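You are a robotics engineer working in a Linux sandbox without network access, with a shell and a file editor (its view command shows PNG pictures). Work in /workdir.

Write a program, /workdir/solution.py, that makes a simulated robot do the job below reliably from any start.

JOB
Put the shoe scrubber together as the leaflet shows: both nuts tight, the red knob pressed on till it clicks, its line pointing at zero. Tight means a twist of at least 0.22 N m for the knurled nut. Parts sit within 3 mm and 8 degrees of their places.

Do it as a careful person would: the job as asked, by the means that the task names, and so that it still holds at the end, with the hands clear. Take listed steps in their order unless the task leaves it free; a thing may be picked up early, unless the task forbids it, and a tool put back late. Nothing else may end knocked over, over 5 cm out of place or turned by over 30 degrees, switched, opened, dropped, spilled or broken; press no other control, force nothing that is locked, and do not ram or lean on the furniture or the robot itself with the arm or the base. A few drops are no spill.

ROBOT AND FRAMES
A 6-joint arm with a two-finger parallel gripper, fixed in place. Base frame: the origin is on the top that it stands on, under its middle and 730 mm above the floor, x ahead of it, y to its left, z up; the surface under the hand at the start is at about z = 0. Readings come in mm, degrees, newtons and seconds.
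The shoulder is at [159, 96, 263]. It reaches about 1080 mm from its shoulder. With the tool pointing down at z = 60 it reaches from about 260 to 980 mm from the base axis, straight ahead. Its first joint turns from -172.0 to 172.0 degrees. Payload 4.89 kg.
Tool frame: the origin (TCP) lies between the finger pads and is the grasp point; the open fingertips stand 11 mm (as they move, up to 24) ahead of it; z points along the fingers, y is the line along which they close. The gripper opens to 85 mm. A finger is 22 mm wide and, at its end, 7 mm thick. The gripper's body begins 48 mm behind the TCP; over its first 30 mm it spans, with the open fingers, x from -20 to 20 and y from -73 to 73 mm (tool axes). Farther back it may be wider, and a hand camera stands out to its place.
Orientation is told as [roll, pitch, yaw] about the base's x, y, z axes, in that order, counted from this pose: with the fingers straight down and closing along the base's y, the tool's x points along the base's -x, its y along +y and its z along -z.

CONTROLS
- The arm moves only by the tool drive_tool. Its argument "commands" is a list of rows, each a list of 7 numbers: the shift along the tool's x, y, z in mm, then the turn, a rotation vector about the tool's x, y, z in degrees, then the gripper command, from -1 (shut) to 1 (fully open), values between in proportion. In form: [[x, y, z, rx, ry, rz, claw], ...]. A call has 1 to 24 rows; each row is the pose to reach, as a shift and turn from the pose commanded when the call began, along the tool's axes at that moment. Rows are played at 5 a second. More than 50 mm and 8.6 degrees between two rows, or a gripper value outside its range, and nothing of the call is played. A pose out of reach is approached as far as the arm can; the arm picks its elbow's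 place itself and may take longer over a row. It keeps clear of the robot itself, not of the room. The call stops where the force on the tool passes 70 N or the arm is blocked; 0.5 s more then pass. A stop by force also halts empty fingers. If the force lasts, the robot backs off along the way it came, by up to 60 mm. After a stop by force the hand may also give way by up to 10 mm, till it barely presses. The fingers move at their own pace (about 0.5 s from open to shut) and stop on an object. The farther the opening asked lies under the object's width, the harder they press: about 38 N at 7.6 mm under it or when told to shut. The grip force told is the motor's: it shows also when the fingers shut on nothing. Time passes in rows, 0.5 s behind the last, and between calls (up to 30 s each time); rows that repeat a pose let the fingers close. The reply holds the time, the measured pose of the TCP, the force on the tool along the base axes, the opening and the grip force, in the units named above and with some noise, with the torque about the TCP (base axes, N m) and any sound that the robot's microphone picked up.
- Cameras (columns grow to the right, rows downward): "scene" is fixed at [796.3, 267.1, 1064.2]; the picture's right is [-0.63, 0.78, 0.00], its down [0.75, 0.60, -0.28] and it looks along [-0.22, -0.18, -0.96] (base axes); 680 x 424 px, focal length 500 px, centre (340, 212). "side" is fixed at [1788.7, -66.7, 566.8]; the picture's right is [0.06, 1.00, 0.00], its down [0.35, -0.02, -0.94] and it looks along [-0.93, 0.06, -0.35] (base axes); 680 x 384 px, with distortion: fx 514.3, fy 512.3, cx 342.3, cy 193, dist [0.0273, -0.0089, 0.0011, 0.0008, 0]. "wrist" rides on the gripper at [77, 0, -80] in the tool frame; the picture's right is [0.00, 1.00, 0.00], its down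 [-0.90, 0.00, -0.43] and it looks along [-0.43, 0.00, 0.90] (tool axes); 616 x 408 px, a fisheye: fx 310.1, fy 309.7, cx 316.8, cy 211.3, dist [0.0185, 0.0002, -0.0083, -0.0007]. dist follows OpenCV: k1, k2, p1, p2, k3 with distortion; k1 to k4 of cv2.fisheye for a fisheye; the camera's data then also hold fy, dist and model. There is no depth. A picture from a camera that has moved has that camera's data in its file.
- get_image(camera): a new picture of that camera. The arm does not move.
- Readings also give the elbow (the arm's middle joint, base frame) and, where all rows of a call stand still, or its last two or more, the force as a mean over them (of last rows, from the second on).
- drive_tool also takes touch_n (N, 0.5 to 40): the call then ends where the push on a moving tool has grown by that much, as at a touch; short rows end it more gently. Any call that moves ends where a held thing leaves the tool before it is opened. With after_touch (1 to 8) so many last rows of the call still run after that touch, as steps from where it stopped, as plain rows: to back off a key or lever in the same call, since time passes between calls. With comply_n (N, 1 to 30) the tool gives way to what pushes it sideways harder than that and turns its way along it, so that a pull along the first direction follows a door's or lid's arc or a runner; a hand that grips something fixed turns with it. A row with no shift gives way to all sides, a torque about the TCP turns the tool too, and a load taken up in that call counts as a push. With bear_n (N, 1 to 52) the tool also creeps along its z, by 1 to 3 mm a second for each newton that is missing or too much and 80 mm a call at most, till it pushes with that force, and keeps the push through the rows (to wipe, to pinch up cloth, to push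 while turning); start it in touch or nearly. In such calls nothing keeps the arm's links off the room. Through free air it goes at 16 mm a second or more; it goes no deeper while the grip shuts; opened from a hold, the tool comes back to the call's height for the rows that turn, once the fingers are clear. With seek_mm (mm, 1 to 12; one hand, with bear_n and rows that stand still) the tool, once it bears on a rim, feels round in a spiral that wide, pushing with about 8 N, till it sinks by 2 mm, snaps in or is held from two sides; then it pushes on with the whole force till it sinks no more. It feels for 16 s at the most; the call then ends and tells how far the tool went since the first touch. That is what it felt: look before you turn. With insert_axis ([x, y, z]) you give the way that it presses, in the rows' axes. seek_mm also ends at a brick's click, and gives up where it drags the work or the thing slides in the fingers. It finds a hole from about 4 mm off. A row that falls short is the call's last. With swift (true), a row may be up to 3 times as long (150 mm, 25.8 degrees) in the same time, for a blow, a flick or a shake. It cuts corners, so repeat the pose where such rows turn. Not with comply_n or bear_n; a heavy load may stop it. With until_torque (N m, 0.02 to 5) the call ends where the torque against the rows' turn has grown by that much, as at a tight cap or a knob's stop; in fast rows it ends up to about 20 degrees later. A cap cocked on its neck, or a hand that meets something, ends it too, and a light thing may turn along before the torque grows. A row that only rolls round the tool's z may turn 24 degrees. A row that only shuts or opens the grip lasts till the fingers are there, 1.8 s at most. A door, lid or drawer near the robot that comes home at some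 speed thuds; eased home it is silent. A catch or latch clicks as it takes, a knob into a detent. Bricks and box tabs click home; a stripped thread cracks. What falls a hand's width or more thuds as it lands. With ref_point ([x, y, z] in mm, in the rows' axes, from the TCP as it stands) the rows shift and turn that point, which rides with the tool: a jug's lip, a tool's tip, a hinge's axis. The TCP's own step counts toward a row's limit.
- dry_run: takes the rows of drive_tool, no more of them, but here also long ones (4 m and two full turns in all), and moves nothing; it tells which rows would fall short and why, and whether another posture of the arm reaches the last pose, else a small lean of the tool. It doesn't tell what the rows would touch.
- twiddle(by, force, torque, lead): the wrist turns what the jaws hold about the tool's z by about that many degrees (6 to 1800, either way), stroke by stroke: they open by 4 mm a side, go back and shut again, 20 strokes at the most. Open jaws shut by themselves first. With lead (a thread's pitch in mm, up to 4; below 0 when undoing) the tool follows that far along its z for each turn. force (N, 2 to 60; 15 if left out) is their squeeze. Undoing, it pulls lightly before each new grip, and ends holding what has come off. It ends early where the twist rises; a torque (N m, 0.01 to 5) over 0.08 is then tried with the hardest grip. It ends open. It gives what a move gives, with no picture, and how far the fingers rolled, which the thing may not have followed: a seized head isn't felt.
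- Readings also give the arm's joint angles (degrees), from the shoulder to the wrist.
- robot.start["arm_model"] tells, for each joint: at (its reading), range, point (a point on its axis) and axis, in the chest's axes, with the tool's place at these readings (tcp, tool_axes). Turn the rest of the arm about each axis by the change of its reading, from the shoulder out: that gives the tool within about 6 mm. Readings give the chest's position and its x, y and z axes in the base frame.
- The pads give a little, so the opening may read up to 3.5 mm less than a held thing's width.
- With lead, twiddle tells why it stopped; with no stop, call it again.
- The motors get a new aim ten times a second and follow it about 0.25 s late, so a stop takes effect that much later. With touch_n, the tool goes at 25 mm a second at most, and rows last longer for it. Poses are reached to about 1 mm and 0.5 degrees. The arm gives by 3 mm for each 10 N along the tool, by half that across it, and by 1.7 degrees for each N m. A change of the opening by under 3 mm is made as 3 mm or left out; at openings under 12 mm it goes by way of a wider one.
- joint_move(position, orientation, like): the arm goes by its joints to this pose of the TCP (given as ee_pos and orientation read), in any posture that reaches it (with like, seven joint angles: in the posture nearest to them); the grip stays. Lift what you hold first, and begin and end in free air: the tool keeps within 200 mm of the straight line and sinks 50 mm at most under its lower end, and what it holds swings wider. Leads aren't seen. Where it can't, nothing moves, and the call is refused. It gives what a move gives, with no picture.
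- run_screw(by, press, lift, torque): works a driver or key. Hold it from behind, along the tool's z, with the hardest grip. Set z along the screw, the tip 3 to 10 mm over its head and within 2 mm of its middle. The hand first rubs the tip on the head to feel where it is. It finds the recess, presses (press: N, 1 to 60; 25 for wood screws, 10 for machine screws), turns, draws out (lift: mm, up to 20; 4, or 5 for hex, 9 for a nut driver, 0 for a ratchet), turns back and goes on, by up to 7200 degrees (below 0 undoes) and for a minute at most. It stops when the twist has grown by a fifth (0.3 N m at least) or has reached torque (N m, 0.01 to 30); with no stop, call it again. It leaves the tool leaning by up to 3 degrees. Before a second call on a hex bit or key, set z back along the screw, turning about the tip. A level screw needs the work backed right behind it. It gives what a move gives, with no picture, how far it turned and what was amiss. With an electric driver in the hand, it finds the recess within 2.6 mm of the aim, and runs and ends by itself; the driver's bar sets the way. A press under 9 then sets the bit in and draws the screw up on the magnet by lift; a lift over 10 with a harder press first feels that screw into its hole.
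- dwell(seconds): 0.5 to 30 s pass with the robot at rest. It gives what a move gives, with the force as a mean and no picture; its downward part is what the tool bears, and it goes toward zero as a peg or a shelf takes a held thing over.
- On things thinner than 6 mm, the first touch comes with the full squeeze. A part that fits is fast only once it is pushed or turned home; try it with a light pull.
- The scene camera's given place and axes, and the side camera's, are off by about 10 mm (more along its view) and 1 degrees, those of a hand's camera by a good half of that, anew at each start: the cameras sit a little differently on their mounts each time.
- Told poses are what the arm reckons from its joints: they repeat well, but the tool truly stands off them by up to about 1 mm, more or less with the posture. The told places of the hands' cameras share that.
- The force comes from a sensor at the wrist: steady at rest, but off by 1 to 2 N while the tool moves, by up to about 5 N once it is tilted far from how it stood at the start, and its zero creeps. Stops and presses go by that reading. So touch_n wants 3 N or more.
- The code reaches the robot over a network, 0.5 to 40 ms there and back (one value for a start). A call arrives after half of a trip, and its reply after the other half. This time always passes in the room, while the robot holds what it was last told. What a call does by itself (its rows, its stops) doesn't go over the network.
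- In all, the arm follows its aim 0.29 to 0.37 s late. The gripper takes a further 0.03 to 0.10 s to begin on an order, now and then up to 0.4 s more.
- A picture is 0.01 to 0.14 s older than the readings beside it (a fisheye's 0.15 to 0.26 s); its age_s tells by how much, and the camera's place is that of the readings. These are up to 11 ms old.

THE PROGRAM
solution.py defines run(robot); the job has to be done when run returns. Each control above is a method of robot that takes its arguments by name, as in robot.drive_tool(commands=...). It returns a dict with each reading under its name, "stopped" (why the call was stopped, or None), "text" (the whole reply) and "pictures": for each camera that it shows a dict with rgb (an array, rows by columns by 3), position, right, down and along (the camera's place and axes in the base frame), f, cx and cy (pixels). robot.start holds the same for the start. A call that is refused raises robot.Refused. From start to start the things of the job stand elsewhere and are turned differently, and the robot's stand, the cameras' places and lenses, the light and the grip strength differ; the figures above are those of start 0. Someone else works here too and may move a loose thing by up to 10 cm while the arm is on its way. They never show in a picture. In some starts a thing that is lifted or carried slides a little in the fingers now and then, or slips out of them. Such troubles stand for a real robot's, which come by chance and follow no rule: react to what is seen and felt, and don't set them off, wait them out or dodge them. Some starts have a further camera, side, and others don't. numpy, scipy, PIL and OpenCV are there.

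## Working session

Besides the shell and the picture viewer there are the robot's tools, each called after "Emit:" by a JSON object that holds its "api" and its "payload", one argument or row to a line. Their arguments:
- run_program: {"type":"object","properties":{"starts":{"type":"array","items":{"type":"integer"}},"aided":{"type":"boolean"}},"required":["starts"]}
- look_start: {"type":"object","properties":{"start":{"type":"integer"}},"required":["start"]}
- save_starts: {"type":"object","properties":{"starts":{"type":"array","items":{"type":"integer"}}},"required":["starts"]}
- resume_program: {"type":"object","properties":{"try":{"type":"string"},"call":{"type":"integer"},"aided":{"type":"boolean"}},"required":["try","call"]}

Start 0 reads:
time: 0.0
ee_pos: [496.6, -260.0, 265.9]
orientation: [0.0, 0.0, 0.1]
force: [0.0, 0.0, 0.0]
wrist_torque: [0.0, 0.0, 0.0]
width: 85.1
finger_force: 0.0
joint angles: [-46.1, 5.9, 0.0, 111.2, 117.0, 90.0, -46.1]
elbow: [94.1, -25.1, 686.1]
chest position: [-1.4, 1.6, 263.1]
chest axes: [[1.0, 0.0, 0.0], [0.0, 1.0, 0.0], [0.0, 0.0, 1.0]]
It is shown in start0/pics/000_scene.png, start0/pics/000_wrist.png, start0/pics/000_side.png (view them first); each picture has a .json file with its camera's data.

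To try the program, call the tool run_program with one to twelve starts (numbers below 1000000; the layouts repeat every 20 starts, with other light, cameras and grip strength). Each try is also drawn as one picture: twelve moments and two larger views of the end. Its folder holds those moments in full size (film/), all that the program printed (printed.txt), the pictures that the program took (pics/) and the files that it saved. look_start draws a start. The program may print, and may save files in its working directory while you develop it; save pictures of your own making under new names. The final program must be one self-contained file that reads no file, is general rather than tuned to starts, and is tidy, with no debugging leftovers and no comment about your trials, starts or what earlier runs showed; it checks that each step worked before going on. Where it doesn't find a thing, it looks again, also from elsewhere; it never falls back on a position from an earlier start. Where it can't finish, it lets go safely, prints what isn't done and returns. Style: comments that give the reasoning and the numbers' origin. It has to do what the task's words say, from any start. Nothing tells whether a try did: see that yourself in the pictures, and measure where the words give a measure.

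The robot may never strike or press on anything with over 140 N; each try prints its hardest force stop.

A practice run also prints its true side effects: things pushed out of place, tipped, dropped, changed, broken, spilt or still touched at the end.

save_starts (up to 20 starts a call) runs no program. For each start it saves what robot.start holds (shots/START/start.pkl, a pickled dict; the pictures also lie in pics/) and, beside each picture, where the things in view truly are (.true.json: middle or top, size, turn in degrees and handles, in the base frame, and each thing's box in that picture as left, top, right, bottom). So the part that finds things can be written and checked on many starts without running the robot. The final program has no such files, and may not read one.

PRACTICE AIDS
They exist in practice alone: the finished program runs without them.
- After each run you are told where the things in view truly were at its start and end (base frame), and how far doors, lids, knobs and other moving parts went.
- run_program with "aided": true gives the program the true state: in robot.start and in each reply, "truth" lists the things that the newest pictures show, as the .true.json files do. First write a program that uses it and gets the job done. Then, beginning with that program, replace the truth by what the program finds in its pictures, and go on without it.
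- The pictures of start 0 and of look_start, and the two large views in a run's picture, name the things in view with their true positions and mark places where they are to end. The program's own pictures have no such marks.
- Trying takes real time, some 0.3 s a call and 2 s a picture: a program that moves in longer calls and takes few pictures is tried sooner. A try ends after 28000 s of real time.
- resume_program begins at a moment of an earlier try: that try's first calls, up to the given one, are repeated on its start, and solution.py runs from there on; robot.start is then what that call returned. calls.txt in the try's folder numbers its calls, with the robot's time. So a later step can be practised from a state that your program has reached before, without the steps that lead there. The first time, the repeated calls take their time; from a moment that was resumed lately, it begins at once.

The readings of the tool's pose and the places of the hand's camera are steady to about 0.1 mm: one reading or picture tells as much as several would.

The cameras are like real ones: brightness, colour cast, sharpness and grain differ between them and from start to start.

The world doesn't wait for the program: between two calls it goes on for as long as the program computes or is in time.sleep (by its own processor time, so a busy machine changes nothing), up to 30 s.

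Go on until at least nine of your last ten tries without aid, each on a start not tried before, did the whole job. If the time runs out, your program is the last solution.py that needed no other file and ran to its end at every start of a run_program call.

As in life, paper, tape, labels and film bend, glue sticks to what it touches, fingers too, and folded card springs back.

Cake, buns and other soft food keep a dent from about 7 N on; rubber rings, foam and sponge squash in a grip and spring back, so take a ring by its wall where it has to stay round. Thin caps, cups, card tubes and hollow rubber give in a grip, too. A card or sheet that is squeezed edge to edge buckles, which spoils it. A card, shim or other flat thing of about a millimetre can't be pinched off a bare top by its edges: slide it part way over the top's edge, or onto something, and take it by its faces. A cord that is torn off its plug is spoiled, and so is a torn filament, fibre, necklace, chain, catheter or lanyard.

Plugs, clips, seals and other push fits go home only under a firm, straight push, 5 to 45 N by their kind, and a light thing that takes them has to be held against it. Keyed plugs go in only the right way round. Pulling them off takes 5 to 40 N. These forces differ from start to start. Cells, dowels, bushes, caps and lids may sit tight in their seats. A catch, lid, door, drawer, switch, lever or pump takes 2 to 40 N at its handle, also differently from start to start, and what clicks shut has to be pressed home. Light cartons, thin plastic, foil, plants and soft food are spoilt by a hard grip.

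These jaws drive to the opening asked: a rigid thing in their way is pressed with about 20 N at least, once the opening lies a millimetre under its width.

```bash
cd /workdir; ls -laR . | head -50; cat start0/pics/*.json; nproc; free -g; python3 -c "import cv2, scipy, numpy; print(cv2.__version__, scipy.__version__, numpy.__version__)"
```

```text
.:
total 16
drwxr-xr-x  4 agent agent 4096 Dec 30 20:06 .
drwxr-xr-x 22 root  root  4096 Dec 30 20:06 ..
drwxr-xr-x  2 agent agent 4096 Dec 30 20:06 pics
drwxr-xr-x  3 agent agent 4096 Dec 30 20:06 start0

./pics:
total 8
drwxr-xr-x 2 agent agent 4096 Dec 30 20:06 .
drwxr-xr-x 4 agent agent 4096 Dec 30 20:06 ..

./start0:
total 12
drwxr-xr-x 3 agent agent 4096 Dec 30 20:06 .
drwxr-xr-x 4 agent agent 4096 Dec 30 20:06 ..
drwxr-xr-x 2 agent agent 4096 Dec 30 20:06 pics

./start0/pics:
total 1304
drwxr-xr-x 2 agent agent   4096 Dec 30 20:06 .
drwxr-xr-x 3 agent agent   4096 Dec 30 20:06 ..
-rw-r--r-- 1 agent agent    193 Jan  1  1970 000_scene.json
-rw-r--r-- 1 agent agent 488197 Jan  1  1970 000_scene.png
-rw-r--r-- 1 agent agent    273 Jan  1  1970 000_side.json
-rw-r--r-- 1 agent agent 411233 Jan  1  1970 000_side.png
-rw-r--r-- 1 agent agent    268 Jan  1  1970 000_wrist.json
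-rw-r--r-- 1 agent agent 408094 Jan  1  1970 000_wrist.png
{"position": [796.3, 267.1, 1064.2], "right": [-0.6286, 0.7777, 0.0], "down": [0.7459, 0.603, -0.2829], "along": [-0.22, -0.1779, -0.9591], "f": 499.5, "cx": 340.0, "cy": 212.0, "age_s": 0.098}{"position": [1788.7, -66.7, 566.8], "right": [0.0613, 0.9981, 0.0], "down": [0.3537, -0.0217, -0.9351], "along": [-0.9333, 0.0573, -0.3544], "f": 514.3, "cx": 342.3, "cy": 193.0, "fy": 512.3, "dist": [0.0273, -0.0089, 0.0011, 0.0008, 0], "model": "radial", "age_s": 0.099}{"position": [419.8, -260.3, 344.9], "right": [-0.002, 1.0, 0.001], "down": [0.9029, 0.0014, 0.4298], "along": [0.4298, 0.0017, -0.9029], "f": 310.1, "cx": 316.8, "cy": 211.3, "fy": 309.7, "dist": [0.0185, 0.0002, -0.0083, -0.0007], "model": "fisheye", "age_s": 0.191}2
               total        used        free      shared  buff/cache   available
Mem:               3           0           3           0           0           3
Swap:              0           0           0
4.12.0 1.16.1 2.3.5
```

View /workdir/start0/pics/000_scene.png

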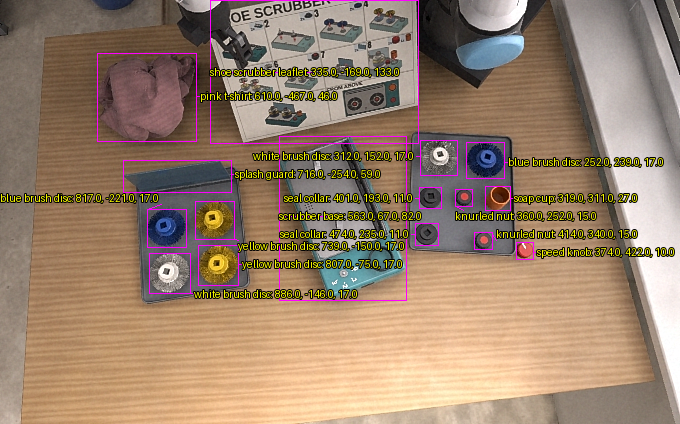

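View /workdir/start0/pics/000_wrist.png

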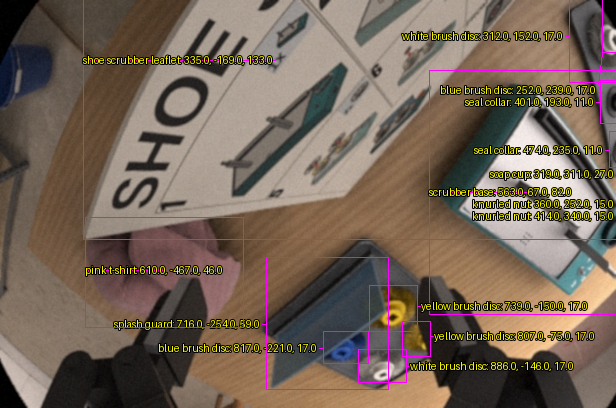

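View /workdir/start0/pics/000_side.png

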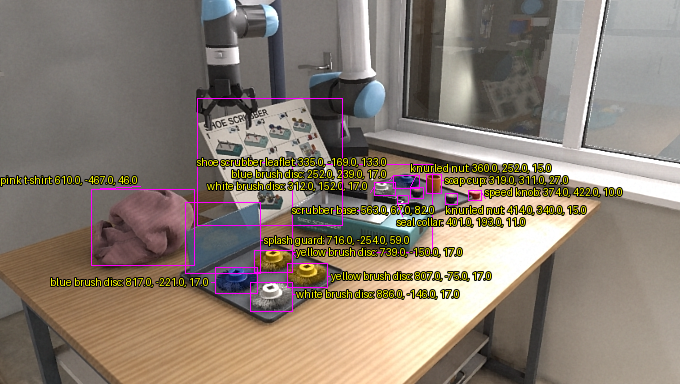

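Emit:
{"api": "save_starts", "payload": {
  "starts": [0,1,2,3,4,5,6,7,8,9,10,11,12,13,14,15,16,17,18,19]
}}

```text
shots/0: start.pkl, pics/000_scene.true.json, pics/000_wrist.true.json, pics/000_side.true.json
shots/1: start.pkl, pics/000_scene.true.json, pics/000_wrist.true.json, pics/000_side.true.json
shots/2: start.pkl, pics/000_scene.true.json, pics/000_wrist.true.json, pics/000_side.true.json
shots/3: start.pkl, pics/000_scene.true.json, pics/000_wrist.true.json, pics/000_side.true.json
shots/4: start.pkl, pics/000_scene.true.json, pics/000_wrist.true.json, pics/000_side.true.json
shots/5: start.pkl, pics/000_scene.true.json, pics/000_wrist.true.json, pics/000_side.true.json
shots/6: start.pkl, pics/000_scene.true.json, pics/000_wrist.true.json, pics/000_side.true.json
shots/7: start.pkl, pics/000_scene.true.json, pics/000_wrist.true.json, pics/000_side.true.json
shots/8: start.pkl, pics/000_scene.true.json, pics/000_wrist.true.json, pics/000_side.true.json
shots/9: start.pkl, pics/000_scene.true.json, pics/000_wrist.true.json, pics/000_side.true.json
shots/10: start.pkl, pics/000_scene.true.json, pics/000_wrist.true.json, pics/000_side.true.json
shots/11: start.pkl, pics/000_scene.true.json, pics/000_wrist.true.json, pics/000_side.true.json
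shots/12: start.pkl, pics/000_scene.true.json, pics/000_wrist.true.json, pics/000_side.true.json
shots/13: start.pkl, pics/000_scene.true.json, pics/000_wrist.true.json, pics/000_side.true.json
shots/14: start.pkl, pics/000_scene.true.json, pics/000_wrist.true.json, pics/000_side.true.json
shots/15: start.pkl, pics/000_scene.true.json, pics/000_wrist.true.json, pics/000_side.true.json
shots/16: start.pkl, pics/000_scene.true.json, pics/000_wrist.true.json, pics/000_side.true.json
shots/17: start.pkl, pics/000_scene.true.json, pics/000_wrist.true.json, pics/000_side.true.json
shots/18: start.pkl, pics/000_scene.true.json, pics/000_wrist.true.json, pics/000_side.true.json
shots/19: start.pkl, pics/000_scene.true.json, pics/000_wrist.true.json, pics/000_side.true.json
```

```bash
cd /workdir; ls shots/0 shots/0/pics; cat shots/0/pics/000_scene.true.json; echo; python3 -c "
import pickle
s=pickle.load(open('shots/0/start.pkl','rb'))
for k,v in s.items():
    if k!='pictures': print(k,':',v)
for c,p in s['pictures'].items():
    print(c,{k:(v if k!='rgb' else v.shape) for k,v in p.items()})
"; pip list 2>/dev/null
```

```text
shots/0:
pics
start.pkl

shots/0/pics:
000_scene.json
000_scene.png
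000_scene.true.json
000_side.json
000_side.png
000_side.true.json
000_wrist.json
000_wrist.png
000_wrist.true.json
{"time_s": 0.0, "things": [{"name": "scrubber base", "centre": [563.0, 67.0, 82.0], "size": [320.0, 170.0, 164.0], "yaw": 59.0, "tilt": 0, "foot_top_z": [0.0, 165.0], "box": [279, 136, 406, 300]}, {"name": "seal collar", "centre": [401.0, 193.0, 11.0], "size": [50.0, 50.0, 14.0], "yaw": 135.0, "tilt": 0, "foot_top_z": [4.0, 18.0], "box": [419, 187, 441, 208]}, {"name": "blue brush disc", "centre": [817.0, -221.0, 17.0], "size": [82.0, 82.0, 26.0], "yaw": 150.0, "tilt": 0, "foot_top_z": [4.0, 30.0], "box": [147, 209, 186, 247]}, {"name": "yellow brush disc", "centre": [807.0, -75.0, 17.0], "size": [82.0, 82.0, 26.0], "yaw": 130.0, "tilt": 0, "foot_top_z": [4.0, 30.0], "box": [198, 245, 238, 285]}, {"name": "white brush disc", "centre": [312.0, 152.0, 17.0], "size": [82.0, 82.0, 26.0], "yaw": 145.0, "tilt": 0, "foot_top_z": [4.0, 30.0], "box": [420, 140, 457, 175]}, {"name": "seal collar", "centre": [474.0, 235.0, 11.0], "size": [50.0, 50.0, 14.0], "yaw": -11.0, "tilt": 0, "foot_top_z": [4.0, 18.0], "box": [415, 223, 438, 245]}, {"name": "blue brush disc", "centre": [252.0, 239.0, 17.0], "size": [82.0, 82.0, 26.0], "yaw": 110.0, "tilt": 0, "foot_top_z": [4.0, 30.0], "box": [466, 142, 504, 178]}, {"name": "yellow brush disc", "centre": [739.0, -150.0, 17.0], "size": [82.0, 82.0, 26.0], "yaw": 143.0, "tilt": 0, "foot_top_z": [4.0, 30.0], "box": [195, 201, 234, 239]}, {"name": "white brush disc", "centre": [886.0, -146.0, 17.0], "size": [82.0, 82.0, 26.0], "yaw": 116.0, "tilt": 0, "foot_top_z": [4.0, 30.0], "box": [149, 253, 190, 293]}, {"name": "splash guard", "centre": [716.0, -254.0, 59.0], "size": [200.0, 4.0, 110.0], "yaw": 138.0, "tilt": 0, "foot_top_z": [4.0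, 114.0], "box": [123, 160, 231, 192]}, {"name": "soap cup", "centre": [319.0, 311.0, 27.0], "size": [42.0, 42.0, 46.0], "yaw": 125.0, "tilt": 0, "foot_top_z": [4.0, 50.0], "box": [485, 186, 510, 210]}, {"name": "knurled nut", "centre": [360.0, 252.0, 15.0], "size": [34.0, 34.0, 22.0], "yaw": 125.0, "tilt": 0, "foot_top_z": [4.0, 26.0], "box": [455, 189, 472, 206]}, {"name": "knurled nut", "centre": [414.0, 340.0, 15.0], "size": [34.0, 34.0, 22.0], "yaw": 62.0, "tilt": 0, "foot_top_z": [4.0, 26.0], "box": [474, 232, 492, 249]}, {"name": "speed knob", "centre": [374.0, 422.0, 10.0], "size": [32.0, 32.0, 20.0], "yaw": 152.0, "tilt": 0, "foot_top_z": [0.0, 20.0], "box": [516, 242, 533, 259]}, {"name": "shoe scrubber leaflet", "centre": [335.0, -169.0, 133.0], "size": [420.0, 193.0, 265.0], "yaw": 141.0, "tilt": 0, "foot_top_z": [0.0, 265.0], "box": [210, 0, 418, 143]}, {"name": "pink t-shirt", "centre": [610.0, -467.0, 46.0], "corners": [[620.0, -591.0, 5.0], [725.0, -518.0, 10.0], [610.0, -344.0, 68.0], [471.0, -462.0, 15.0]], "top_z": 141.0, "own_corners": [[511.0, -506.0, 2.0], [546.0, -497.0, 2.0], [570.0, -563.0, 31.0], [561.0, -553.0, 4.0]], "lies_open": 0.12, "neck": [667.0, -440.0, 79.0], "box": [97, 53, 196, 141]}]}
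stopped : None
text : time: 0.0
ee_pos: [496.6, -260.0, 265.9]
orientation: [0.0, 0.0, 0.1]
force: [0.0, 0.0, 0.0]
wrist_torque: [0.0, 0.0, 0.0]
width: 85.1
finger_force: 0.0
joint angles: [-46.1, 5.9, 0.0, 111.2, 117.0, 90.0, -46.1]
elbow: [94.1, -25.1, 686.1]
chest position: [-1.4, 1.6, 263.1]
chest axes: [[1.0, 0.0, 0.0], [0.0, 1.0, 0.0], [0.0, 0.0, 1.0]]
time : 0.0
ee_pos : [496.6, -260.0, 265.9]
orientation : [0.0, 0.0, 0.1]
force : [0.0, 0.0, 0.0]
wrist_torque : [0.0, 0.0, 0.0]
width : 85.1
finger_force : 0.0
joint angles : [-46.1, 5.9, 0.0, 111.2, 117.0, 90.0, -46.1]
elbow : [94.1, -25.1, 686.1]
chest position : [-1.4, 1.6, 263.1]
chest axes : [[1.0, 0.0, 0.0], [0.0, 1.0, 0.0], [0.0, 0.0, 1.0]]
arm_model : {'at': [-46.06, 5.86, 0.0, 111.17, 117.0, 90.0, -46.12], 'range': [[-170.0, 170.0], [-95.0, 112.0], [0.0, 0.0], [2.0, 164.0], [-66.0, 273.0], [-170.0, 170.0], [-175.0, 175.0]], 'point': [[60.0, 0.0, 0.0], [159.4, 95.8, 0.0], [159.4, 95.8, 0.0], [95.1, -26.4, 422.8], [337.4, -277.8, 244.7], [428.9, -189.7, 244.7], [498.2, -261.7, 144.7]], 'axis': [[0.0, 0.0, 1.0], [0.7201, 0.6939, 0.0], [0.0, 0.0, 0.0], [0.7201, 0.6939, 0.0], [-0.7201, -0.6939, 0.0], [-0.6939, 0.7201, 0.0004], [-0.0004, 0.0003, -1.0]], 'slides': [False, False, False, False, False, False, False], 'tcp': [498.2, -261.6, 2.6], 'tool_axes': [[-1.0, -0.0011, 0.0004], [-0.0011, 1.0, 0.0003], [-0.0004, 0.0003, -1.0]]}
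scene {'position': array([ 796.3,  267.1, 1064.2]), 'right': array([-0.6286,  0.7777,  0.    ]), 'down': array([ 0.7459,  0.603 , -0.2829]), 'along': array([-0.22  , -0.1779, -0.9591]), 'f': 499.5, 'cx': 340.0, 'cy': 212.0, 'age_s': 0.098, 'rgb': (424, 680, 3)}
wrist {'position': array([ 419.8, -260.3,  344.9]), 'right': array([-0.002,  1.   ,  0.001]), 'down': array([0.9029, 0.0014, 0.4298]), 'along': array([ 0.4298,  0.0017, -0.9029]), 'f': 310.1, 'cx': 316.8, 'cy': 211.3, 'fy': 309.7, 'dist': array([ 0.0185,  0.0002, -0.0083, -0.0007]), 'model': 'fisheye', 'age_s': 0.191, 'rgb': (408, 616, 3)}
side {'position': array([1788.7,  -66.7,  566.8]), 'right': array([0.0613, 0.9981, 0.    ]), 'down': array([ 0.3537, -0.0217, -0.9351]), 'along': array([-0.9333,  0.0573, -0.3544]), 'f': 514.3, 'cx': 342.3, 'cy': 193.0, 'fy': 512.3, 'dist': array([ 0.0273, -0.0089,  0.0011,  0.0008,  0.    ]), 'model': 'radial', 'age_s': 0.099, 'rgb': (384, 680, 3)}
```

```bash
cd /workdir; mkdir -p tmp; python3 -c "
import cv2,numpy as np
for k in range(2):
    ims=[cv2.imread(f'shots/{i}/pics/000_scene.png') for i in range(k*10,k*10+10)]
    print([im.shape for im in ims])
for k in range(4):
    ims=[cv2.resize(cv2.imread(f'shots/{i}/pics/000_scene.png'),(680,424)) for i in range(k*6,min(20,k*6+6))]
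    while len(ims)<6: ims.append(np.zeros_like(ims[0]))
    cv2.imwrite(f'tmp/sc{k}.png',np.vstack([np.hstack(ims[j:j+2]) for j in (0,2,4)]))
im=cv2.imread('shots/0/pics/000_scene.png')
cv2.imwrite('tmp/a.png',cv2.resize(im[0:310,100:560],None,fx=3.4,fy=3.4,interpolation=cv2.INTER_CUBIC))
"; which gcc g++ cc; python3 -c "import torch" ; python3 -c "import sklearn"; python3 -c "import matplotlib"; python3 -c "import numba"; python3 --version
```

```text
[(424, 680, 3), (424, 680, 3), (424, 680, 3), (424, 680, 3), (424, 680, 3), (424, 680, 3), (424, 680, 3), (424, 680, 3), (424, 680, 3), (424, 680, 3)]
[(424, 680, 3), (424, 680, 3), (424, 680, 3), (424, 680, 3), (424, 680, 3), (424, 680, 3), (424, 680, 3), (424, 680, 3), (424, 680, 3), (424, 680, 3)]
Python 3.13.15which: no gcc in (/usr/local/sbin:/usr/local/bin:/usr/sbin:/usr/bin:/sbin:/bin)
which: no g++ in (/usr/local/sbin:/usr/local/bin:/usr/sbin:/usr/bin:/sbin:/bin)
which: no cc in (/usr/local/sbin:/usr/local/bin:/usr/sbin:/usr/bin:/sbin:/bin)
Traceback (most recent call last):
  File "<string>", line 1, in <module>
    import torch
ModuleNotFoundError: No module named 'torch'
Traceback (most recent call last):
  File "<string>", line 1, in <module>
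    import sklearn
ModuleNotFoundError: No module named 'sklearn'
Traceback (most recent call last):
  File "<string>", line 1, in <module>
    import matplotlib
ModuleNotFoundError: No module named 'matplotlib'
Traceback (most recent call last):
  File "<string>", line 1, in <module>
    import numba
ModuleNotFoundError: No module named 'numba'
```

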